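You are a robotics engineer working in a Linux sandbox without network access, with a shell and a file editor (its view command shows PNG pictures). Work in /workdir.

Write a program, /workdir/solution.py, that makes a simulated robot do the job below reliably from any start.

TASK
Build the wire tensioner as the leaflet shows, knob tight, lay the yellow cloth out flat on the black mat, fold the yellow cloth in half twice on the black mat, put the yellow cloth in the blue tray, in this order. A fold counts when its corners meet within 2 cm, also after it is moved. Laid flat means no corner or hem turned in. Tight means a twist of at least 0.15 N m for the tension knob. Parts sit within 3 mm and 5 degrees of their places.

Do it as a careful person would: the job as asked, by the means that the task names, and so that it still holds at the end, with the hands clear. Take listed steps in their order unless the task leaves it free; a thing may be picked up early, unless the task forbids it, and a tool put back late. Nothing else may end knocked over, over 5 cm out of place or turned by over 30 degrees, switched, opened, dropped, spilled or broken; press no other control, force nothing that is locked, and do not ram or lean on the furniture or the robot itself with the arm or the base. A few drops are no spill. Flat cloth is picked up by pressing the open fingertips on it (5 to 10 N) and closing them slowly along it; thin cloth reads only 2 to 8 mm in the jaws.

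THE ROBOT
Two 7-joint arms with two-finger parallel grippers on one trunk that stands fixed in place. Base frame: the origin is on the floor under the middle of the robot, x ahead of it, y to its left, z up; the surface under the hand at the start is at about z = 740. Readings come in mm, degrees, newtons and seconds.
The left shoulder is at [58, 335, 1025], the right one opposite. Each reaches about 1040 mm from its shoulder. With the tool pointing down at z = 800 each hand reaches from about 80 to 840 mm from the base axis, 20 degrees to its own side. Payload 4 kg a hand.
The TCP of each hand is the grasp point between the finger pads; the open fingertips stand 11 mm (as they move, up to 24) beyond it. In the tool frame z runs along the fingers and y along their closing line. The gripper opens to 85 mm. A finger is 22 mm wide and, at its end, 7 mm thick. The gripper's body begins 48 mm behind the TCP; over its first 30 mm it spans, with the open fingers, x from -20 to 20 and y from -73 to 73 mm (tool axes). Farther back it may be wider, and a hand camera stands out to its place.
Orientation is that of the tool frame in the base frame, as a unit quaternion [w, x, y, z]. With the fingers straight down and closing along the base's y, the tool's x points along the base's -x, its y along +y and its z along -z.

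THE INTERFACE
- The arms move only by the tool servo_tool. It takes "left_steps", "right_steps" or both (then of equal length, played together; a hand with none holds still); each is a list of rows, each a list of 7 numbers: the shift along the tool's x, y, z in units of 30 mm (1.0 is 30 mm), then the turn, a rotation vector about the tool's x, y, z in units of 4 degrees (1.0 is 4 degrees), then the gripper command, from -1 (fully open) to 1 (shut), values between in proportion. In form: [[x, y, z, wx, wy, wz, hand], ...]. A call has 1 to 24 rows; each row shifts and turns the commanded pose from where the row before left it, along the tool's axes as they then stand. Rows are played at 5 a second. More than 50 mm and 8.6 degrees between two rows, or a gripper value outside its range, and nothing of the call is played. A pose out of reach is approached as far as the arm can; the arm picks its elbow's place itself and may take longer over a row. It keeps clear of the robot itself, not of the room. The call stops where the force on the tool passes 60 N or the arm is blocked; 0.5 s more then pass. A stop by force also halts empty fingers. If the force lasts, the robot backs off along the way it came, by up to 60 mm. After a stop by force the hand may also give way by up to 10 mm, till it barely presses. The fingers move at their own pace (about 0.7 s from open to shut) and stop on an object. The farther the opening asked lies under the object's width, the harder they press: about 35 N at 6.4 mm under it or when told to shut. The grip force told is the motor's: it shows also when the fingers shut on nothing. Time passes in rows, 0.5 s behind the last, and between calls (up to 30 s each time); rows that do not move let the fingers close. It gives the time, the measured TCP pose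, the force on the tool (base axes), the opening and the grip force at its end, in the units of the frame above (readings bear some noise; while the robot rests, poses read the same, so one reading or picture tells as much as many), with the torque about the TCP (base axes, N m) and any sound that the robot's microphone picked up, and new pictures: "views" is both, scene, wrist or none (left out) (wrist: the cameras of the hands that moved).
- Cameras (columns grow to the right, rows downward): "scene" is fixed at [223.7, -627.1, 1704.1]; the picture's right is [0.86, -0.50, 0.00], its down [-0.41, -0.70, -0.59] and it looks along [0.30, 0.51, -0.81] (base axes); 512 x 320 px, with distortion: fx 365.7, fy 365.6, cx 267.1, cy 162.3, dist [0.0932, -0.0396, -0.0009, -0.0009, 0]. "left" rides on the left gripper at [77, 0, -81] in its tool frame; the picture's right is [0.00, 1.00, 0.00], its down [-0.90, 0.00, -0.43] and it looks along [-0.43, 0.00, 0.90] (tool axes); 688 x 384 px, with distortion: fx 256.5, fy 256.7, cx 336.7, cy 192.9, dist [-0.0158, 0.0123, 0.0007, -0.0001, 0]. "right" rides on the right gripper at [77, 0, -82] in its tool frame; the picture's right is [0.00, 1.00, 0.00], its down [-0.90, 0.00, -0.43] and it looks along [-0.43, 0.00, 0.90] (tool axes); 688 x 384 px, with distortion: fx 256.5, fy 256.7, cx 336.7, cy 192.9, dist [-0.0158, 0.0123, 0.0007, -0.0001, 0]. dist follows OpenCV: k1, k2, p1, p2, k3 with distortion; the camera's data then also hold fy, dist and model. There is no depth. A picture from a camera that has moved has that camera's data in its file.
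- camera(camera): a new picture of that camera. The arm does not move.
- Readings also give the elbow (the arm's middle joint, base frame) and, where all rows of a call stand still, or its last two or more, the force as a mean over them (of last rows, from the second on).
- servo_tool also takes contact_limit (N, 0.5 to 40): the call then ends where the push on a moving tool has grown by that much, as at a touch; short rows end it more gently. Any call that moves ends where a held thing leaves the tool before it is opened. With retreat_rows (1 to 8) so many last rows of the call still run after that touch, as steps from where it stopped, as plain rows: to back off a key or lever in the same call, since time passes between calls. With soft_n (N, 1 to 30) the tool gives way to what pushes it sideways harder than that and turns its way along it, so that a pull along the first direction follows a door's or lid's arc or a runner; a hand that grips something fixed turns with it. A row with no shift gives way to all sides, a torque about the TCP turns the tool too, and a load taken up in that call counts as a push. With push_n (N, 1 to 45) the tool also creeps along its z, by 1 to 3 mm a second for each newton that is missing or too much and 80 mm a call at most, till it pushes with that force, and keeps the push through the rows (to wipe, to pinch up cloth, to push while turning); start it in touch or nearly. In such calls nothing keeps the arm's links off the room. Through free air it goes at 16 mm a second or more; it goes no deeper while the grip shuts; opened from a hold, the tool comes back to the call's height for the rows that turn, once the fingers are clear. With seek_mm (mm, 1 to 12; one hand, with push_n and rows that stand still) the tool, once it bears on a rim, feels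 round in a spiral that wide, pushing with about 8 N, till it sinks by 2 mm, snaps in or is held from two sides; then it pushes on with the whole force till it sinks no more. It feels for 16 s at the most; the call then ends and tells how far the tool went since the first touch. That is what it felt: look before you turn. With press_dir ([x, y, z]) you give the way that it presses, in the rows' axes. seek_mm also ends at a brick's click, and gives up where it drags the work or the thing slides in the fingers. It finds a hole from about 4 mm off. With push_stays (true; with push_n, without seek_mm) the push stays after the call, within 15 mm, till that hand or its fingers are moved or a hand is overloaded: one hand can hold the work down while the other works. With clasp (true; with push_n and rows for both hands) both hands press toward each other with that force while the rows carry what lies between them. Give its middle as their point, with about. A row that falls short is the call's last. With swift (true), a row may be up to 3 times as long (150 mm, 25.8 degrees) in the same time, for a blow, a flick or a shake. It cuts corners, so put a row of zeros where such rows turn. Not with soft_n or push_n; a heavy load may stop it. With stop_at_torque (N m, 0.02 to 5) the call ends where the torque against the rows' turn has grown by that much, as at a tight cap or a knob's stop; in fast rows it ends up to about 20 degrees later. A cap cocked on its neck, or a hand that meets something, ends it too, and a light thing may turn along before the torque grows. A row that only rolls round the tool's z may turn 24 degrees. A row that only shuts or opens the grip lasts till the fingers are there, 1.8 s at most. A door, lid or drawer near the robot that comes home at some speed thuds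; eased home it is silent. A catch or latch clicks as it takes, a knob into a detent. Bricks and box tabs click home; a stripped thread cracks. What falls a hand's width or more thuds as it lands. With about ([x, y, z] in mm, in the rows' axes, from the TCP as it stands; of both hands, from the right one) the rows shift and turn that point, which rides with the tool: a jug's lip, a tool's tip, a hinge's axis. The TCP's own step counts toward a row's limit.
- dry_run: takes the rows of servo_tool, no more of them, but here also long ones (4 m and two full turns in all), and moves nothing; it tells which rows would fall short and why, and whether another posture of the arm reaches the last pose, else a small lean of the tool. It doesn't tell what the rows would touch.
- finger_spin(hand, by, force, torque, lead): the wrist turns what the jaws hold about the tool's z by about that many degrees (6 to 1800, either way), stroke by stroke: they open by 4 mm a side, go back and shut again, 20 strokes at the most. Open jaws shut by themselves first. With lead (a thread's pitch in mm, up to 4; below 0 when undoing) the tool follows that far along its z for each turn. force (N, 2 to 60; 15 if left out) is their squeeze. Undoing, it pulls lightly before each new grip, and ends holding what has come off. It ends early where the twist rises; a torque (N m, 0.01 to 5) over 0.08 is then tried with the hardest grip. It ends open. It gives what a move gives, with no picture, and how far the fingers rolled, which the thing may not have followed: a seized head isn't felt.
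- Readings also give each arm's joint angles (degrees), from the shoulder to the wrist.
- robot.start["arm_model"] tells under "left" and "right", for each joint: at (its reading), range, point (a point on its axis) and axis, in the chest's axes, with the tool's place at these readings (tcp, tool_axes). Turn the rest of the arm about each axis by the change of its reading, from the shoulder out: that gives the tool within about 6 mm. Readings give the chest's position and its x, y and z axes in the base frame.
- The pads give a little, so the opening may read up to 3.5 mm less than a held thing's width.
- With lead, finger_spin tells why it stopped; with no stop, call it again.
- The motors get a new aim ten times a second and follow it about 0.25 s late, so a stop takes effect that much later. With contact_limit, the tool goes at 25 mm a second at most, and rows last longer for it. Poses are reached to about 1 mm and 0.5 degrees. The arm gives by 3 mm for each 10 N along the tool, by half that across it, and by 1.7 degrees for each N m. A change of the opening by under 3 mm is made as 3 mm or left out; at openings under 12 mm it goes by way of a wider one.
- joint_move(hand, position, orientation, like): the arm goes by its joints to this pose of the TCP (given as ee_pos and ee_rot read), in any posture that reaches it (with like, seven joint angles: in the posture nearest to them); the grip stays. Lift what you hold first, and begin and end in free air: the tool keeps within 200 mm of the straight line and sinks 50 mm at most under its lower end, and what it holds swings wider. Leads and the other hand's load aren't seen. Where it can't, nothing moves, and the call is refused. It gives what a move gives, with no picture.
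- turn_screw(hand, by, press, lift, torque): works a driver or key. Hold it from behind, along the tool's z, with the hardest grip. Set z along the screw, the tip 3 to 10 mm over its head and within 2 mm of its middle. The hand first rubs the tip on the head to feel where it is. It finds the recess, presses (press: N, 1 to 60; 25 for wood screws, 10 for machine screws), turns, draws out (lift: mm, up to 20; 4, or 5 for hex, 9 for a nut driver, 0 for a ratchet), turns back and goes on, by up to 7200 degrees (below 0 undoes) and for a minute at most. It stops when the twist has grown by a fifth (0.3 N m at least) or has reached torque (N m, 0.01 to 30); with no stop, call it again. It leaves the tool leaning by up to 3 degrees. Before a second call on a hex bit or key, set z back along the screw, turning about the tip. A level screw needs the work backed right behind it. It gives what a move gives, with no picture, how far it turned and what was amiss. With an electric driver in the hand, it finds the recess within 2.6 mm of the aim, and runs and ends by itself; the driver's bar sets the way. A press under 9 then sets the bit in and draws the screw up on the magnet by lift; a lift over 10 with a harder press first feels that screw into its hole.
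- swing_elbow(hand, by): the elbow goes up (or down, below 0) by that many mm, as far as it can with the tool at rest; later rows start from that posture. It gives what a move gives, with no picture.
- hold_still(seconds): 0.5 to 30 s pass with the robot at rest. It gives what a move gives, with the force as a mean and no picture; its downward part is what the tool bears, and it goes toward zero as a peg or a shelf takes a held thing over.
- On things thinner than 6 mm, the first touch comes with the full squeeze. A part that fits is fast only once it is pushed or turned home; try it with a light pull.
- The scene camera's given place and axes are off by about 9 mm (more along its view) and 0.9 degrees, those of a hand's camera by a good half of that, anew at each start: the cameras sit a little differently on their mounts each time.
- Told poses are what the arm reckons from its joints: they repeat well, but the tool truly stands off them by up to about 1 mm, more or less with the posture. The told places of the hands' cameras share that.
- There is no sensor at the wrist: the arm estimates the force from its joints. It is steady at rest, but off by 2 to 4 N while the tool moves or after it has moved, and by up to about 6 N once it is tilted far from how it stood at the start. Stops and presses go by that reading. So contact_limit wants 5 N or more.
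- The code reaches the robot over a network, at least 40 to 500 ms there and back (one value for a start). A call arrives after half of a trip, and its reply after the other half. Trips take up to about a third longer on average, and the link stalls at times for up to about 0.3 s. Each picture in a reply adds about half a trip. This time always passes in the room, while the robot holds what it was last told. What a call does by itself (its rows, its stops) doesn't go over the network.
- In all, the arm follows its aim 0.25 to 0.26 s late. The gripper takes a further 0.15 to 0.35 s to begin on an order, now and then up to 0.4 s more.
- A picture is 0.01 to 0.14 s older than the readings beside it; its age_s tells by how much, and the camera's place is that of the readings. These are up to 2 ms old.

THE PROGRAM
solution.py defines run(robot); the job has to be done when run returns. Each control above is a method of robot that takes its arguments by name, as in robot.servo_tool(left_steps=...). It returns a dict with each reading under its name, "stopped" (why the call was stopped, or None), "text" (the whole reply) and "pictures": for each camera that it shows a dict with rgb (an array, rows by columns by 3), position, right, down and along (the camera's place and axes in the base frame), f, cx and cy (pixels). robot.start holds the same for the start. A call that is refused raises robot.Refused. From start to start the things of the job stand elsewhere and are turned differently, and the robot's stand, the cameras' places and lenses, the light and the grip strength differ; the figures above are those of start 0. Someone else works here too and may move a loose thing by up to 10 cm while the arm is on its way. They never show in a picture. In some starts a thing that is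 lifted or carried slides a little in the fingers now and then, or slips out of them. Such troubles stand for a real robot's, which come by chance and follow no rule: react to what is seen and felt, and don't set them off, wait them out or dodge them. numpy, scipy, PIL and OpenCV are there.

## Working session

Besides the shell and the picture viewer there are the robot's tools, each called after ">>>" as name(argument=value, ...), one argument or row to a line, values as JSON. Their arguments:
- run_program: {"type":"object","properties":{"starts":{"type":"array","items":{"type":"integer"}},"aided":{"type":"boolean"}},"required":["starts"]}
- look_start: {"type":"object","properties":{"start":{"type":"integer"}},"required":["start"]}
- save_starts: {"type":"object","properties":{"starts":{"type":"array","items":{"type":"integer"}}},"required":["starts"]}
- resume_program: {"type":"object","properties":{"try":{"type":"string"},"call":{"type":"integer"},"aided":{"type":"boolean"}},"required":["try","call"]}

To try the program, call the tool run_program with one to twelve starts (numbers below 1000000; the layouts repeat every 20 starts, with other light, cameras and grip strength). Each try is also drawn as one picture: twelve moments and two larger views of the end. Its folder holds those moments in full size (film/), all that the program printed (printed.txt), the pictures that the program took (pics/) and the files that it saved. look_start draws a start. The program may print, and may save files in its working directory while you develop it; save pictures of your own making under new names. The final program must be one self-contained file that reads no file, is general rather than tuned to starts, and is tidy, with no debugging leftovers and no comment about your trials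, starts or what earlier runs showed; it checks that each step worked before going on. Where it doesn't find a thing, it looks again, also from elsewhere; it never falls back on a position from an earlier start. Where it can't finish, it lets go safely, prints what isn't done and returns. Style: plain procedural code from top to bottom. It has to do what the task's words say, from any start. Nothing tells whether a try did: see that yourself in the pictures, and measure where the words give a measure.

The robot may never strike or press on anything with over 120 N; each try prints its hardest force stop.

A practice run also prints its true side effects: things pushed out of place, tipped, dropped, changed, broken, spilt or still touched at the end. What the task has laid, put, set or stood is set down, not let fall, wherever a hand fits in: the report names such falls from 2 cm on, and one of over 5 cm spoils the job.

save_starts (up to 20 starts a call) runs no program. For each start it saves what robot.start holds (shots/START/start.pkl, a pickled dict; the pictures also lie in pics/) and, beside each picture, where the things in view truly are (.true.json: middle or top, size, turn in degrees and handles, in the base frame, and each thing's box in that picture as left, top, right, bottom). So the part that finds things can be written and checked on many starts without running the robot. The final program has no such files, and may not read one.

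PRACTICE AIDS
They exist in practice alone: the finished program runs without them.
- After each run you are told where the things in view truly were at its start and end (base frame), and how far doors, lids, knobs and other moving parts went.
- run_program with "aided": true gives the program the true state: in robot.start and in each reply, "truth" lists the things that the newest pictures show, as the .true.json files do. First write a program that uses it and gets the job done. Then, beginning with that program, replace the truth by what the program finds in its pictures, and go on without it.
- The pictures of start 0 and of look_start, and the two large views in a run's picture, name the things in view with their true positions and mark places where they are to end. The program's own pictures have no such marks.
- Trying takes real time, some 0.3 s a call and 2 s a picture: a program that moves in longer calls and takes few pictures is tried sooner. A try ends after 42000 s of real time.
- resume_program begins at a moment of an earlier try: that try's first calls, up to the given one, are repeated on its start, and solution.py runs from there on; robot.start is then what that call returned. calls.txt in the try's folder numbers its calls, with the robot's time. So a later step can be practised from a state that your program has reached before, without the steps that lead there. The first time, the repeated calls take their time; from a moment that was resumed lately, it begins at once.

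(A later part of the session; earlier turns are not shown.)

```bash
cd /workdir/dev; wc -l p*.py cl.py c22.py; cat p7_fold.py
```

```text
  372 p1_core.py
  156 p2_survey.py
  147 p3_parts.py
  363 p4_tensioner.py
  132 p5_cloth.py
  422 p6_handling.py
  262 p7_fold.py
   18 pk.py
   28 cl.py
   28 c22.py
 1928 total


# ---------------------------------------------------------------- folding the cloth

FACE_DEPTH, STRIP_TURN, SHEAR = 28.0, 10.0, -5.0


def finger_pose(xy, height, gap, yaw, lean, toward):
    """The pose with the inner edge of the fingertip that lies toward this side this high over a place."""
    pose = pose_at(xy, world["mat_z"] + height, yaw, lean)
    axes = axes_of(pose)
    pose[:3] -= tip_reach(gap) * axes[:, 2] + gap / 2 * axes[:, 1] * np.sign(axes[:2, 1] @ toward)
    return pose


def work_jaws(hand, pose_for, gaps):
    """Take the jaws through these openings, the hand at the pose that goes with each."""
    track = [arm[hand]["pose"], *map(pose_for, gaps)]
    arm[hand]["grip"] = grip_for(gaps[-1])
    note(bot.servo_tool(**{hand + "_steps": [row_between(a, b, grip_for(gap)) for a, b, gap in zip(track, track[1:], gaps)]}))


def take_folded_edge(hand, edge, inward, depth, yaw):
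    """Set one fingertip on the cloth and sweep its folded edge up against it with the other. Returns whether it is held."""
    spot, lean, gap = edge + depth * inward, lean_toward(inward, 4), depth + 22
    arm[hand]["grip"] = grip_for(gap)
    if not travel(hand, finger_pose(spot, 40, gap, yaw, lean, inward), over_stud(), step=48):
        return False
    lower(hand, finger_pose(spot, 2, gap, yaw, lean, inward), 5, 8)
    sweep_jaws({hand: {"gap": gap, "share": 1.0, "line": bearing(inward), "yaw": yaw}}, False, 7)
    return gripping([hand])


def slide_off(hands, way):
    """Open the tilted jaws, the lower fingers staying where they are, and draw them back from the cloth."""
    steps = {}
    for hand in hands:
        upward = float(np.sign(axes_of(arm[hand]["pose"])[:2, 1] @ -way))
        rows = [(upward * 4, 0, 10), (upward * 4, 0, 18), (upward * 4, 0, 26)] + [(0, 0, 26)] * 2 + [(0, -8, 26)] * 8
        steps[hand + "_steps"] = [[0.0, y / 30, z / 30, 0.0, 0.0, 0.0, grip_for(gap)] for y, z, gap in rows]
        arm[hand]["grip"] = grip_for(26)
    note(bot.servo_tool(**steps))


def corners_to_fold(outline):
    """The flat cloth's corners, named as they will lie once its long sides run from right to left."""
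    return np.roll(corners_of(outline), int(full_sides(outline)[0] == LONG_SIDE), 0)


def shear_of(corners):
    """How far the far hem lies to the left of the near one."""
    return (corners[1:3].mean(0) - corners[[0, 3]].mean(0)) @ unit(corners[2:].sum(0) - corners[:2].sum(0))


def square_up(outline):
    """Stretch the flat cloth along a diagonal till it has the slight shear with which its layers will meet. Returns its outline."""
    spring = 4.0
    for _ in range(5):
        corners = corners_to_fold(outline)
        excess = shear_of(corners) - SHEAR
        log("shear", round(shear_of(corners), 1), round(spring, 1), round(tshear(), 1), *flatness())
        if abs(excess) < 2.5:
            break
        ends = sorted(corners[[3, 1]] if excess > 0 else corners[[2, 0]], key=lambda end: -end[1])
        outward = unit(ends[0] - ends[1])
        press_and_draw({hand: end - 20 * SIDE[hand] * outward for hand, end in zip(HANDS, ends)},
                       {hand: (0.375 * abs(excess) + spring) * SIDE[hand] * outward for hand in HANDS})
        outline = look_at_mat()
        tlog("VIEW")
        if outline is None:
            break
        spring = np.clip(spring + 0.3 * np.sign(excess) * (shear_of(corners_to_fold(outline)) - SHEAR), 1, 14)
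    return outline


def first_fold(outline):
    """Pinch up the middles of the short hems and trail the doubled cloth down, its crease toward the robot."""
    corners = corners_to_fold(outline)
    middles = {"left": corners[2:].mean(0), "right": corners[:2].mean(0)}
    across = unit(middles["left"] - middles["right"])
    along = heading(bearing(across) - 90)
    pinches = {hand: dict(pinch_from(middle - 10 * SIDE[hand] * across - PINCH_GAP / 2 * along, along, 0.5),
                          yaw=90 * SIDE[hand] + bearing(along)) for hand, middle in middles.items()}
    if not pinch_up(pinches):
        return False
    _, half, _, yaws = held_pair()
    way, hanging, (mat_x, mat_y) = heading(180 + STRIP_TURN), SHORT_SIDE / 2 - 17, world["mat"]["middle"]
    right_end = min(max(mat_y - 190, world["foot"]["middle"][1] + 90), mat_y + 185 - LONG_SIDE)
    end = np.array([max(440, mat_x - 140), right_end + LONG_SIDE / 2])
    stations = [pair_poses(end - back * way, half + 4, STRIP_TURN, height, yaws, height < 50, lean_toward(way, -tilt))
                for back, height, tilt in ((hanging + 30, hanging - 12, 12), (65, 45, 25), (30, 16, 25), (0, 5, 25))]
    if not lift_pair(end - (hanging + 100) * way, STRIP_TURN, hanging + 18, 4):
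        return False
    tsee("hang")
    if not carry(stations, 22):
        return False
    slide_off(HANDS, way)
    return True


def end_view(middle, outward):
    return viewing_pose(middle + 110 * outward, world["table"] + 270, bearing(outward), 45)


def look_at_end(hand, middle, outward):
    """Look from outside at the end of the doubled cloth on this hand's side. Returns its far and near corners, or None."""
    arm[hand]["grip"] = -1.0
    travel(hand, end_view(middle, outward), over_stud(), step=48, within=15)
    outline = cloth_in([shoot(hand)], middle, 150)
    if outline is None:
        return None
    far = heading(bearing(outward) - 90 * SIDE[hand])
    return [outline[np.argmax(outline @ (outward + side * far))] for side in (1, -1)]


def raise_left_end(corners, along):
    """Raise the crease's left end with the right hand and take the hem that follows it by its faces with the left one.

    The left hand takes it this far from its free corner. Returns whether it holds it alone."""
    free, creased = corners[2:]
    width, far = distance(free, creased), unit(free - creased)
    inward = heading(bearing(far) - 90)
    yaw = bearing(far) - 270
    top, height = creased + 0.35 * width * far + 22 * inward, 122
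    raised = tip_pose("right", top + 12 * inward, height, yaw, lean=lean_toward(far, 25) + lean_toward(inward, -20))
    park("left")
    if not (take_folded_edge("right", creased + 12 * inward, far, 22, yaw) and carry([{"right": raised}], 12)):
        return False
    seen = look_at_end("left", free - 30 * far - 20 * inward, -inward)
    tlog("raised")
    if seen is None or distance(seen[0], free) > 70:
        return False
    corner = with_z(seen[0], world["mat_z"] + 3)
    hem = unit(with_z(top, world["mat_z"] + height) - corner)
    fingers = unit([*inward, -0.65])
    sag = unit(np.cross(fingers, hem))
    log("hem", corner, top, sag)
    axes = np.column_stack([np.cross(sag, fingers), sag, fingers])

    def pose_for(gap, depth=FACE_DEPTH):
        return pose_from(corner + along * hem + 7 * sag + (depth - tip_reach(gap)) * fingers, axes, 45)

    arm["left"]["grip"] = grip_for(70)
    if not (go("left", pose_for(70, -65), pose_for(70, -30)) and go("left", pose_for(70), step=8)):
        log("under missed", pose_for(70), arm["left"]["pose"], arm["left"]["joints"])
        return False
    shoot("left", "under")
    work_jaws("left", pose_for, [60, 50, 40, 30, 20, 10, 0, 0, 0])
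    shoot("left", "shut")
    if not gripping(HANDS):
        return False
    set_jaws({"right": 30})
    go("right", at_height("right", arm["right"]["pose"][2] + 60))
    return True


def second_fold(outline):
    """Turn the left half of the doubled cloth over onto the right half, hem on hem."""
    corners = corners_of(outline)
    along, span = 0.47 * distance(*corners[2:]), distance(*corners[1:3]) - 2 * FACE_DEPTH
    if not raise_left_end(corners, along):
        return False
    creased, free = corners[:2]
    far = unit(free - creased)
    way, middle = heading(bearing(far) - 90), (free + creased) / 2
    park("right")
    goal = free - along * far - FACE_DEPTH * way
    if not carry([{"left": tip_pose("left", goal - back * span * way, height, bearing(far), lean=lean_toward(way, lean))}
                  for back, height, lean in ((0.85, 60, 0), (0.68, 72, -30), (0.42, 98, -30), (0.24, 88, -15))], 15):
        return False
    seen = look_at_end("right", middle - 20 * way, way)
    tlog("over"); log("end", seen)
    if seen is None or abs(distance(*seen) - distance(free, creased)) > 20:
        return False
    far = unit(seen[0] - seen[1])
    way, yaw = heading(bearing(far) - 90), bearing(far)
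    goal, lean = seen[0] - (along - 8) * far - (FACE_DEPTH + 9) * way, lean_toward(way, LAND)
    if LAND < -20: park("right")
    if not carry([{"left": tip_pose("left", goal - back * way, height, yaw, lean=lean)} for back, height in ((15, 40), (0, 11 if LAND > -20 else 8))], 10):
        return False
    tsee("end", "left"); log("lean", arm["left"]["pose"])
    if LAND < -20:
        slide_off(["left"], way)
        return True
    work_jaws("left", lambda gap: finger_pose(goal, 15, gap, yaw, lean, -way), [10, 20, 30, 40, 40])
    go("left", *(finger_pose(goal + on * way, height, 40, yaw, lean, -way) for on, height in ((20, 27), (25, 70))), step=10)
    return True


def move_packet(outline, end, way, stations):
    """Let the packet hang from its second crease and trail it down, the left hand going through these stations.

    Each is a distance before the end, a height over the mat less or more than the hanging length, and a tilt."""
    corners = corners_of(outline)
    crease, inward = corners[2:].mean(0), heading(bearing(corners[2] - corners[3]) - 90)
    yaw = bearing(-inward) + 90
    if not take_folded_edge("left", crease, inward, CREASE_DEPTH, yaw):
        return False
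    log("crease gap", arm["left"]["gap"])
    poses = [tip_pose("left", crease + on * inward, height, yaw) for on, height in ((35, 50), (60, 110), (80, 160))]
    if not carry([{"left": pose} for pose in poses], 15):
        return False
    shoot("right", "hanging"); tlog("hung")
    poses = [tip_pose("left", end - back * way, height, bearing(way) + 90, lean=lean_toward(way, -tilt)) for back, height, tilt in stations]
    if not carry([{"left": pose} for pose in poses], 15):
        return False
    tsee("laid", "left")
    slide_off(["left"], way)
    return True


def is_folded(outline, sides, play):
    """Whether the outline is a rectangle of this depth and width on the mat, so that no layer stands out from the others."""
    if outline is None:
        return False
    excess = sides_of(outline) - np.tile(sides, 2)
    log("folded?", excess, round(area_of(outline) / np.prod(sides), 3), round(deepest_dent(outline), 1), corners_show(outline, 9))
    return np.all(np.abs(excess) < np.tile(play, 2)) and abs(area_of(outline) / np.prod(sides) - 1) < 0.12


# ---------------------------------------------------------------- putting the cloth in the tray

TRAY_SIDES, TRAY_RIM, TRAY_FLOOR = np.array([220.0, 240.0]), 25.0, 4.0


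def tray_in(picture, centre, half):
    """The blue tray's rim in this picture, or None."""
    rgb, valid, origin = top_view(picture, centre, half, world["table"] + TRAY_RIM, 2.0)
    red, green, blue = np.moveaxis(np.log(blur(rgb, 0.8) + 4), -1, 0)
    labels, count = ndimage.label(closed(opened(valid & (blue - red > 0.3) & (blue - green > 0.11), 1), 3))
    for label in range(1, count + 1):
        tray = rectangle_of(labels == label, origin, 2.0)
        if np.abs(np.sort(tray["sides"]) - TRAY_SIDES).max() < 25:
            return tray
    return None


def find_tray():
    """Look over the table for the blue tray, and then at it from straight above. Returns it and that picture."""
    arm["left"]["grip"] = -1.0
    for spot in ((-60, 380), (60, 480), (-140, 500), (60, 280), (0, 600)):
        xy = world["mat"]["middle"] + spot
        for _ in range(3):
            travel("left", viewing_pose(xy, world["table"] + 400, 90, 20), over_stud(), step=48, within=15)
            picture = shoot("left")
            tray = tray_in(picture, xy, 360)
            log("tray", tray)
            if tray is None:
                break
            if distance(tray["middle"], xy) < 50:
                return tray, picture
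            xy = tray["middle"]
    raise Trouble("the blue tray was not found")


def put_in_tray(outline):
    """Let the packet hang from its second crease and trail it over the tray's rim onto its floor."""
    park("right")
    tray, _ = find_tray()
    way = heading(90 + tray["yaw"])
    stations = ((250, 150, 0), (170, 138, 5), (120, 115, 15), (75, 80, 25), (35, 42, 25), (15, 18, 25), (0, 9, 25))
    return move_packet(outline, tray["middle"] + 62 * way, way, stations)
```

```bash
cd /workdir/dev; cat p6_handling.py
```

```text
# ---------------------------------------------------------------- handling the cloth

PINCH_GAP, PINCH_INSET, PINCH_FORCE = 48.0, 12, 9.0


def pinch_from(place, direction, share=1.0, gap=PINCH_GAP):
    """A pinch with one fingertip at this place and the other a gap away; share is how much of the way the first one sweeps."""
    return {"at": place + gap / 2 * unit(direction), "line": bearing(direction), "gap": gap, "share": share}


def pinch_along_hem(stretch, inward):
    """A pinch that gathers the corner at the start of a stretch of outline along its hem."""
    along = unit(stretch[PINCH_INSET + 48] - stretch[PINCH_INSET])
    return pinch_from(stretch[PINCH_INSET] + 9 * unit(inward - along * (inward @ along)), along)


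def pinch_across_tip(outline, index, gap=PINCH_GAP):
    """A pinch that takes a point of the outline from both sides."""
    before, after = outline.take([index - 35, index + 35], 0, mode="wrap")
    across = unit(after - before)
    inward = heading(bearing(across) + 90)
    middle = (before + after) / 2
    middle = middle + max(20 - (middle - outline[index]) @ inward, 0) * inward
    return pinch_from(middle - gap / 2 * across, across, 0.5, gap)


def room_at(xy, yaw, gap):
    """The least distance from a hand that works on the mat here to the things that stand round it."""
    low, tall = foot_obstacles()
    return room_for_hand(xy, yaw, gap, low + [(world["rims"], 8)], tall + [(world["leaflet"], -35)])


def fit_hand(hand, pinch, turn, goal):
    """The pinch with a yaw at which this hand can make it and then bring it, turned by so much, to the goal; or None."""
    options = []
    for yaw in np.arange(-540, 540, 180) + (pinch["line"] + 90) % 180:
        strain = max(abs(yaw - middle_yaw(hand, pinch["at"])), abs(yaw + turn - middle_yaw(hand, goal)))
        room = room_at(pinch["at"], yaw, pinch["gap"])
        if strain < 163 and room > 4 and reaches(hand, tip_pose(hand, pinch["at"], 0, yaw, level=True)):
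            room = min(room, *(room_at(goal + (x, 0), yaw + turn, pinch["gap"]) for x in (-40, 0, 40)))
            options.append((strain + 4 * max(25 - room, 0), yaw))
    return dict(pinch, yaw=min(options)[1]) if options else None


def sweep_jaws(pinches, opening, force):
    """Shut or open the jaws slowly with the fingertips pressed on the cloth, each finger going its share of the way."""
    steps = {}
    for hand, pinch in pinches.items():
        shares = np.concatenate([np.zeros(3), np.linspace(0, 1, 12), [1]])
        gaps = (pinch["gap"] + 6) * shares if opening else pinch["gap"] * (1 - shares)
        drift = (pinch["share"] - 0.5) * np.sign(heading(pinch["line"]) @ heading(pinch["yaw"] + 90))
        steps[hand + "_steps"] = [[0.0, float(drift * (before - gap) / 30), 0.0, 0.0, 0.0, 0.0, grip_for(gap)]
                                  for before, gap in zip(gaps, gaps[1:])]
        arm[hand]["grip"] = grip_for(gaps[-1])
    if note(bot.servo_tool(**steps, push_n=force))["stopped"]:
        set_jaws({hand: pinch["gap"] * opening for hand, pinch in pinches.items()}, 5)


def gripping(hands):
    return all(0.6 < arm[hand]["gap"] < 30 for hand in hands)


def hover(pinches, height):
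    for hand, pinch in pinches.items():
        arm[hand]["grip"] = grip_for(pinch["gap"])
    poses = {hand: tip_pose(hand, pinch["at"], height, pinch["yaw"], level=True) for hand, pinch in pinches.items()}
    return cross_over(poses, over_stud(), step=48)


def pinch_up(pinches, above=28):
    """Press the open fingertips on the cloth and shut them along it. Returns whether every hand has hold of it."""
    if not hover(pinches, above):
        log("hover missed", [(arm[h]["pose"], pinches[h]) for h in pinches])
        return False
    follow({hand: [tip_pose(hand, pinch["at"], 1, pinch["yaw"], level=True)] for hand, pinch in pinches.items()}, 5, contact_limit=8)
    sweep_jaws(pinches, False, PINCH_FORCE)
    log("pinched", [(h, arm[h]["gap"], arm[h]["pose"].round()) for h in pinches])
    return gripping(pinches)


def carry(stations, step):
    """Take the held cloth through these stations, each a pose for every hand. Returns whether they all still hold it."""
    hands = list(stations[0])
    for _ in range(4):
        if not follow({hand: [poses[hand] for poses in stations] for hand in hands}, step) or not gripping(hands):
            break
        stations = stations[np.argmin([miss(hands[0], poses[hands[0]]) for poses in stations]):]
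    if max(miss(h, stations[-1][h]) for h in hands) > 12: log("short", [(stations[-1][h].round(), arm[h]["pose"].round(), arm[h]["joints"].round()) for h in hands], DBG["reply"]["text"].split("time_s")[0][:200])
    return gripping(hands)


def let_go():
    """Set down on the mat whatever the hands still hold, and open them."""
    holders = [hand for hand in HANDS if gripping([hand])]
    if len(holders) == 1 and arm[holders[0]]["pose"][2] > world["mat_z"] + 50:
        hand = holders[0]
        other = HANDS[hand == "left"]
        park(other)
        drape(hand, arm[hand]["pose"][3], arm[hand]["pose"][2] - world["mat_z"])
    elif holders:
        follow({hand: [tip_pose(hand, arm[hand]["pose"], 8, arm[hand]["pose"][3])] for hand in holders}, 20, contact_limit=8)
    set_jaws({hand: 60 for hand in HANDS})


# ---------------------------------------------------------------- laying the cloth out flat

def drape_line(hand):
    """Where this hand ends when it drapes the cloth across the mat, and the direction in which it goes."""
    middle = world["mat"]["middle"]
    return np.array([min(middle[0] + 150, 700), middle[1] + 10 + 130 * SIDE[hand]]), heading(38 * SIDE[hand])


def drape(hand, yaw, length):
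    """Let the cloth hang from one hand and trail it out over the mat, so that its lowest corner ends up showing."""
    end, way = drape_line(hand)
    run = min(length + 110, 500)
    here = arm[hand]["pose"]
    lifted = [tip_pose(hand, here, 150, here[3]), tip_pose(hand, (here[:2] + end - run * way) / 2, length, (here[3] + yaw) / 2)]
    lifted = [pose for pose in lifted if pose[2] > here[2]]
    stations = [(run, length), (run - 45, length - 25), (45, 45), (0, 6)]
    carry([{hand: pose} for pose in lifted + [tip_pose(hand, end - back * way, height, yaw) for back, height in stations]], 35)
    world["last held"] = [end]
    set_jaws({hand: 50})


def heap_in(picture, centre, half):
    """The outline of the heap of cloth in this picture, or None."""
    outline = cloth_in([picture], centre, half, 20)
    return outline if outline is not None and area_of(outline) > 6000 else None


def note_rims(picture):
    """Add the pale or blue things that stand beside the mat to those that the fingers keep off."""
    rgb, valid, origin = top_view(picture, world["mat"]["middle"] + (120, 220), 320, world["table"] + 35, 3.0)
    points = origin + 3.0 * np.argwhere(valid & (rgb[..., 2] > 0.75 * rgb[..., 0] + 10))
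    on_table = on_level(picture, project(picture, with_z(points, world["table"] + 35)), world["table"])
    world["rims"] = np.vstack([world["rims"], points[within_rectangle(on_table, world["mat"]) < -8]])


def find_heap():
    """Look over the table for the cloth. Returns the hand on its side, and its outline."""
    for hand, y in (("left", 340), ("left", 120), ("left", 540), ("right", -150), ("right", -400)):
        xy = np.array([min(world["mat"]["middle"][0], 540), world["mat"]["middle"][1] + y])
        arm[hand]["grip"] = -1.0
        park(HANDS[hand == "left"])
        travel(hand, viewing_pose(xy, world["table"] + 440, 90 * SIDE[hand], 10), over_stud(), step=48, within=15)
        picture = shoot(hand)
        note_rims(picture)
        heap = heap_in(picture, xy + (80, 0), 400)
        if heap is not None:
            return hand, heap
    raise Trouble("the yellow cloth was not found")


def corner_pinch(hand, heap, inset):
    """Look from straight above at the heap's near corner on the mat's side. Returns a pinch on it, or None."""
    which = 0 if hand == "left" else 3
    for _ in range(4):
        corner = corners_of(heap)[which]
        yaw = wrist_yaws(hand, corner, bearing(heap.mean(0) - corner) + 90 * SIDE[hand], 360.0) or [180 * SIDE[hand]]
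        travel(hand, viewing_pose(corner, world["table"] + 270, yaw[0], 15), over_stud(), step=48, within=15)
        heap = heap_in(shoot(hand), corner, 300)
        if heap is None:
            return None
        corners = corners_of(heap)
        if distance(corners[which], corner) < 20:
            inward = unit(corners[which - 2] - corners[which])
            pinch = pinch_from(corners[which] + inset * inward, inward, gap=38)
            return dict(pinch, yaw=yaw[0] + wrap(pinch["line"] + 90 - yaw[0], 180))
    return None


def fetch_cloth():
    """Pinch the heap by a corner and tow it out over the mat, so that the hems beside that corner come to lie straight."""
    for attempt in range(8):
        hand, heap = find_heap()
        pinch = corner_pinch(hand, heap, 20 + 7 * attempt)
        if pinch is None:
            continue
        if pinch_up({hand: pinch}, 60):
            start = pinch["at"]
            end = np.array([min(world["mat"]["middle"][0] + 20, 560), world["mat"]["middle"][1] - 150 * SIDE[hand]])
            turn = wrap(bearing(start - end) - pinch["line"])
            stations = ((0, 60), (0.12, 130), (0.55, 130), (0.9, 40), (1, 6))
            if carry([{hand: tip_pose(hand, start + share * (end - start), height, pinch["yaw"] + min(2 * share, 1) * turn)}
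                      for share, height in stations], 25):
                set_jaws({hand: 50})
                return
        let_go()
    raise Trouble("the yellow cloth could not be picked up")


def cloth_middle(depth, width, way):
    """Where the middle of a cloth this deep and wide should lie: on the mat, with room ahead of the hem that is held."""
    mat = world["mat"]
    play = np.maximum((mat["sides"] - (depth, width)) / 2 - 16, 0)
    wanted = (min(mat["middle"][0] + way * (150 - depth / 2), 560), max(mat["middle"][1] + 15, 30))
    return np.clip(wanted, mat["middle"] - play, mat["middle"] + play)


def plan_spread(pinches, inward, depth, ridges=False):
    """Share two pinches out between the hands, so that the cloth, which lies inward of them, can be laid along x; or None.

    With ridges, the pinches gather the cloth along the direction in which it is laid."""
    for first, second in sorted((pinches, pinches[::-1]), key=lambda pair: -pair[0]["at"][1]):
        turn = wrap(90 - bearing(first["at"] - second["at"]))
        way = -np.sign(heading(bearing(inward) + turn)[0])
        middle = cloth_middle(depth, LONG_SIDE + SHORT_SIDE - depth, way) if depth >= SHORT_SIDE else cloth_middle(360, 400, 0)
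        fitted = {hand: fit_hand(hand, pinch, turn, middle + (way * (depth / 2 - 30), 150 * SIDE[hand]))
                  for hand, pinch in zip(HANDS, (first, second))}
        if abs(turn) < 115 and all(fitted.values()):
            return {"pinches": fitted, "turn": turn, "way": way, "middle": middle, "depth": depth, "ridges": ridges}
    return None


def pair_poses(middle, half, turn, height, yaws, level=False, lean=(0.0, 0.0)):
    """Poses for both hands, half this far to either side of a middle; unturned, the left one lies toward +y."""
    return {hand: tip_pose(hand, middle + half * heading(turn + 90 * SIDE[hand]), height, yaws[hand] + turn, level, lean) for hand in HANDS}


def held_pair():
    """The middle between both hands' fingertips, half their distance, how far the pair is turned, and their yaws if it were not."""
    left, right = [(arm[hand]["pose"][:3] + tip_reach(0) * axes_of(arm[hand]["pose"])[:, 2])[:2] for hand in HANDS]
    turn = wrap(bearing(left - right) - 90)
    return (left + right) / 2, distance(left, right) / 2, turn, {hand: arm[hand]["pose"][3] - turn for hand in HANDS}


def lift_pair(goal, goal_turn, height, taut):
    """Raise the cloth between both hands and bring it, hanging free, over the goal. Returns whether they still hold it.

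    If it slips from one hand before it has left the mat, the other lays it back."""
    middle, half, turn, yaws = held_pair()
    via = (middle + world["mat"]["middle"]) / 2 if distance(middle, goal) > 150 else middle
    count, lying = int(abs(goal_turn - turn) // 25) + 1, pair_poses(middle, half, turn, 6, yaws)
    half += taut
    stations = [pair_poses((middle + via) / 2, half, turn, 0.45 * height, yaws), pair_poses(via, half, turn, height, yaws)]
    for share in np.arange(1, count + 1) / count:
        stations.append(pair_poses(via + share * (goal - via), half, turn + share * (goal_turn - turn), height, yaws))
    if carry(stations, 35):
        return True
    if arm["left"]["pose"][2] < world["mat_z"] + 0.85 * height:
        follow({hand: [lying[hand]] for hand in HANDS}, 25)
    return False


def draw_taut(height, longest):
    """Draw the hands apart, at most this far, till the cloth pulls. Returns half the distance at which it is just taut."""
    middle, half, turn, yaws = held_pair()
    if 2 * half < longest:
        follow({hand: [pose] for hand, pose in pair_poses(middle, longest / 2, turn, height, yaws).items()}, 4, contact_limit=5)
    log("taut", round(half), round(held_pair()[1]), round(longest / 2), [(arm[h]["force"][1], arm[h]["gap"]) for h in HANDS])
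    return max(held_pair()[1] - 8, half)


def spread(job):
    """Lift the cloth by two pinches, touch it down on a shallow slope and trail it out over the mat.

    Returns whether it was held by the ends of a diagonal."""
    pinches, depth, ridges, forward = job["pinches"], job["depth"], job["ridges"], np.array([job["way"], 0.0])
    limit = 175 if job["way"] > 0 else world["mat"]["middle"][0] + 222
    start = job["middle"] - min(job["way"] * (job["middle"][0] - limit), depth / 2 + 110) * forward
    hanging = depth - PINCH_GAP - 7 if ridges else min(depth + 31, LONG_SIDE - 9)
    taut = np.clip((LONG_SIDE + SHORT_SIDE - depth - 14 - distance(*(pinch["at"] for pinch in pinches.values()))) / 2, 0, 20)
    if not (pinch_up(pinches) and lift_pair(start, 0, hanging + 16, taut if ridges else 0)):
        let_go()
        return False
    _, half, _, yaws = held_pair()
    if ridges:
        yaws = {hand: yaw + wrap(90 - yaw, 180) for hand, yaw in yaws.items()}
    else:
        beyond = sum(PINCH_INSET + PINCH_GAP if pinch["share"] == 1 else 22 for pinch in pinches.values())
        half = draw_taut(hanging + 16, np.hypot(LONG_SIDE, SHORT_SIDE) - beyond - 30)
        depth = 240 if 2 * half + beyond > 385 else LONG_SIDE if 2 * half + beyond < 318 else SHORT_SIDE
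        hanging = depth - 9
        log("span", round(2 * half + beyond), job["depth"], depth)
    end = job["middle"] + (hanging - depth / 2) * forward
    while half > 80 and min(room_at(end - back * forward + (0, SIDE[hand] * half), yaws[hand], PINCH_GAP)
                            for hand in HANDS for back in (0, 50)) < 6:
        half -= 10

    def poses(stations):
        return [pair_poses(end - back * forward, half, 0, height, yaws, height < 50, lean_toward(forward, lean))
                for back, height, lean in stations]

    run = distance(start, end)
    trailing = poses([(run, hanging + 16, 0), (0.9 * hanging + 0.1 * run, hanging - 14, 0), (55, 45, 0), (0, 28, 0)])
    landing = poses([(0, 24, 25), (4, 7, 25), (7, 5, 12), (7, 4, 0)] if ridges else [(-4, 3, 0)])
    if not (carry(trailing, 25) and carry(landing, 8)):
        let_go()
        return False
    sweep_jaws(pinches, True, 3)
    world["last held"] = [end + (depth - hanging) * forward + (0, SIDE[hand] * half) for hand in HANDS]
    return depth < SHORT_SIDE


def press_and_draw(spots, shifts):
    """Press each hand's shut fingers on a spot of the cloth and draw it along the mat."""
    pinches = {hand: fit_hand(hand, {"at": spots[hand], "line": bearing(shifts[hand]), "gap": 0}, 0, spots[hand] + shifts[hand])
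               for hand in HANDS}
    if all(pinches.values()) and hover(pinches, 28):
        follow({hand: [tip_pose(hand, spots[hand], 1, pinches[hand]["yaw"], level=True)] for hand in HANDS}, 5, contact_limit=8)
        paths = {hand: [arm[hand]["pose"]] * 3 + [arm[hand]["pose"] + np.pad(shifts[hand], (0, 4))] for hand in HANDS}
        follow(paths, 4, push_n=6)
    else: log("hover missed in draw", pinches)


def pull_hem(outline, far):
    """Press the shut fingers on both corners of the far or the near hem and draw the slack out of the cloth."""
    corners = corners_of(outline)
    ends = corners[[2, 1]] if far else corners[[3, 0]]
    across = unit(ends[0] - ends[1])
    outward = heading(bearing(across) + (-90 if far else 90))
    lacking = np.maximum(np.tile(full_sides(outline), 2) - sides_of(outline) - 4, 0)
    room = world["mat"]["sides"][0] / 2 - ((ends - world["mat"]["middle"]) @ outward).max()
    overhang = max(8 - within_rectangle(corners[[3, 0]] if far else corners[[2, 1]], world["mat"]).min(), 0)
    pull = np.clip(lacking[::2].max() + 25 + overhang, 8, max(room - 10, 8)) * outward
    widen = min(lacking[1 if far else 3] / 2 + 2, 15) * across
    spots = {hand: end - 11 * outward - 14 * SIDE[hand] * across for hand, end in zip(HANDS, ends)}
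    press_and_draw(spots, {hand: pull + SIDE[hand] * widen for hand in HANDS})


def just_held(tip):
    return any(distance(tip["at"], place) < 75 for place in world["last held"])


def hem_spread(outline, tips):
    """The spread by the stretch of outline that looks most like a whole hem, or None."""
    jobs = []
    wide_open = area_of(outline) > 0.7 * LONG_SIDE * SHORT_SIDE
    for first in tips:
        for last in tips:
            stretch = stretch_of(outline, first, last)
            chord = distance(first["at"], last["at"])
            if not (170 < chord < LONG_SIDE + 15 and len(stretch) < min(1.6 * chord, LONG_SIDE + 40)):
                continue
            inward = inward_of(stretch)
            length = min((LONG_SIDE, SHORT_SIDE), key=lambda side: abs(side - len(stretch) + 3))
            bulge = -((stretch - stretch[0]) @ inward).min()
            score = 1 / (1 + ((length - len(stretch)) / 50) ** 2 + (bulge / 25) ** 2)
            ridges = wide_open and chord > length - 45 and all(65 < tip["angle"] < 115 and tip["blunt"] < 10 for tip in (first, last))
            pinches = []
            for tip, way in ((first, 1), (last, -1)):
                score *= np.sqrt(tip["score"]) * (0.65 if just_held(tip) else 1.0)
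                hem, side = (outline.take(tip["index"] + sense * np.arange(70), 0, mode="wrap") for sense in (way, -way))
                if ridges:
                    pinches.append(pinch_along_hem(side, hem[-1] - hem[0]))
                elif distance(hem[60], side[60]) < 62:
                    pinches.append(pinch_across_tip(outline, tip["index"]))
                else:
                    pinches.append(pinch_along_hem(hem, inward))
            job = plan_spread(pinches, inward, LONG_SIDE + SHORT_SIDE - length, ridges)
            if job:
                jobs.append(dict(job, score=score * (1 - abs(job["turn"]) / 1000)))
    return max(jobs, key=lambda job: job["score"], default=None)


def diagonal_spread(outline):
    """The spread by the two ends of the cloth if it lies stretched out from corner to corner, or None."""
    apart = np.linalg.norm(outline[::3, None] - outline[None, ::3], axis=-1)
    ends = 3 * np.array(np.unravel_index(apart.argmax(), apart.shape))
    if apart.max() < 365:
        return None
    across = heading(bearing(outline[ends[0]] - outline[ends[1]]) + 90)
    pinches = [pinch_across_tip(outline, end) for end in ends]
    return plan_spread(pinches, across * -np.sign(across[0]), 240) or plan_spread(pinches, across * np.sign(across[0]), 240)


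def drape_by_tip(outline, tips, skip):
    """Drape the cloth from one of its tips, the most corner-like but for so many. Returns whether a hand could get at one."""
    tips = [tip for tip in tips if not just_held(tip)] or tips
    tips = sorted(tips, key=lambda tip: -tip["score"])
    for tip in tips[skip % len(tips):] + tips if tips else []:
        for hand in HANDS:
            end, way = drape_line(hand)
            turn = wrap(bearing(-way) - bearing(tip["inward"]))
            pinch = fit_hand(hand, pinch_across_tip(outline, tip["index"]), turn, end)
            if pinch:
                park(HANDS[hand == "left"])
                if pinch_up({hand: pinch}):
                    drape(hand, pinch["yaw"] + turn, 440)
                else:
                    let_go()
                return True
    return False


def lay_flat():
    """Work the cloth open on the mat till it lies flat. Returns its outline.

    Draped from a corner it shows the opposite one; spread by both it is a triangle; spread by a hem it opens."""
    best_share, stalls, drapes, triangle, pulls = 0.0, 0, 0, False, []
    for _ in range(ROUNDS):
        outline = look_at_mat()
        tlog("VIEW")
        if outline is None or np.mean(within_rectangle(outline, world["mat"]) > -25) < 0.5:
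            fetch_cloth()
            continue
        share = area_of(outline) / LONG_SIDE / SHORT_SIDE
        if share > 0.8: log("true", *flatness())
        if share > 0.8 and lies_flat(outline) and on_mat(outline):
            return outline
        if share > 0.8 and pulls and corners_show(outline, 9):
            log("pull", pulls)
            pull_hem(outline, pulls.pop())
            continue
        stalls = 0 if share > best_share + 0.02 else stalls + 1
        best_share = max(best_share, share)
        tips = tips_of(outline)
        hem = hem_spread(outline, tips)
        diagonal = None if triangle or share > 0.6 else diagonal_spread(outline)
        least = 0.03 if triangle or share > 0.6 else 0.6 if diagonal else 0.4
        job = hem if hem and hem["score"] > least else diagonal
        log("choice", round(share, 2), stalls, hem and round(hem["score"], 2), bool(diagonal), job and (job is hem, round(job["turn"]), job["way"], job["depth"], job["ridges"]))
        if job and stalls < (8 if share > 0.8 else 3):
            triangle, pulls = spread(job), [job["way"] < 0, job["way"] > 0]
            continue
        if not drape_by_tip(outline, tips, drapes // 3):
            fetch_cloth()
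        best_share, stalls, drapes, triangle, pulls = 0.0, 0, drapes + 1, False, []
    raise Trouble("the cloth does not lie flat")
```

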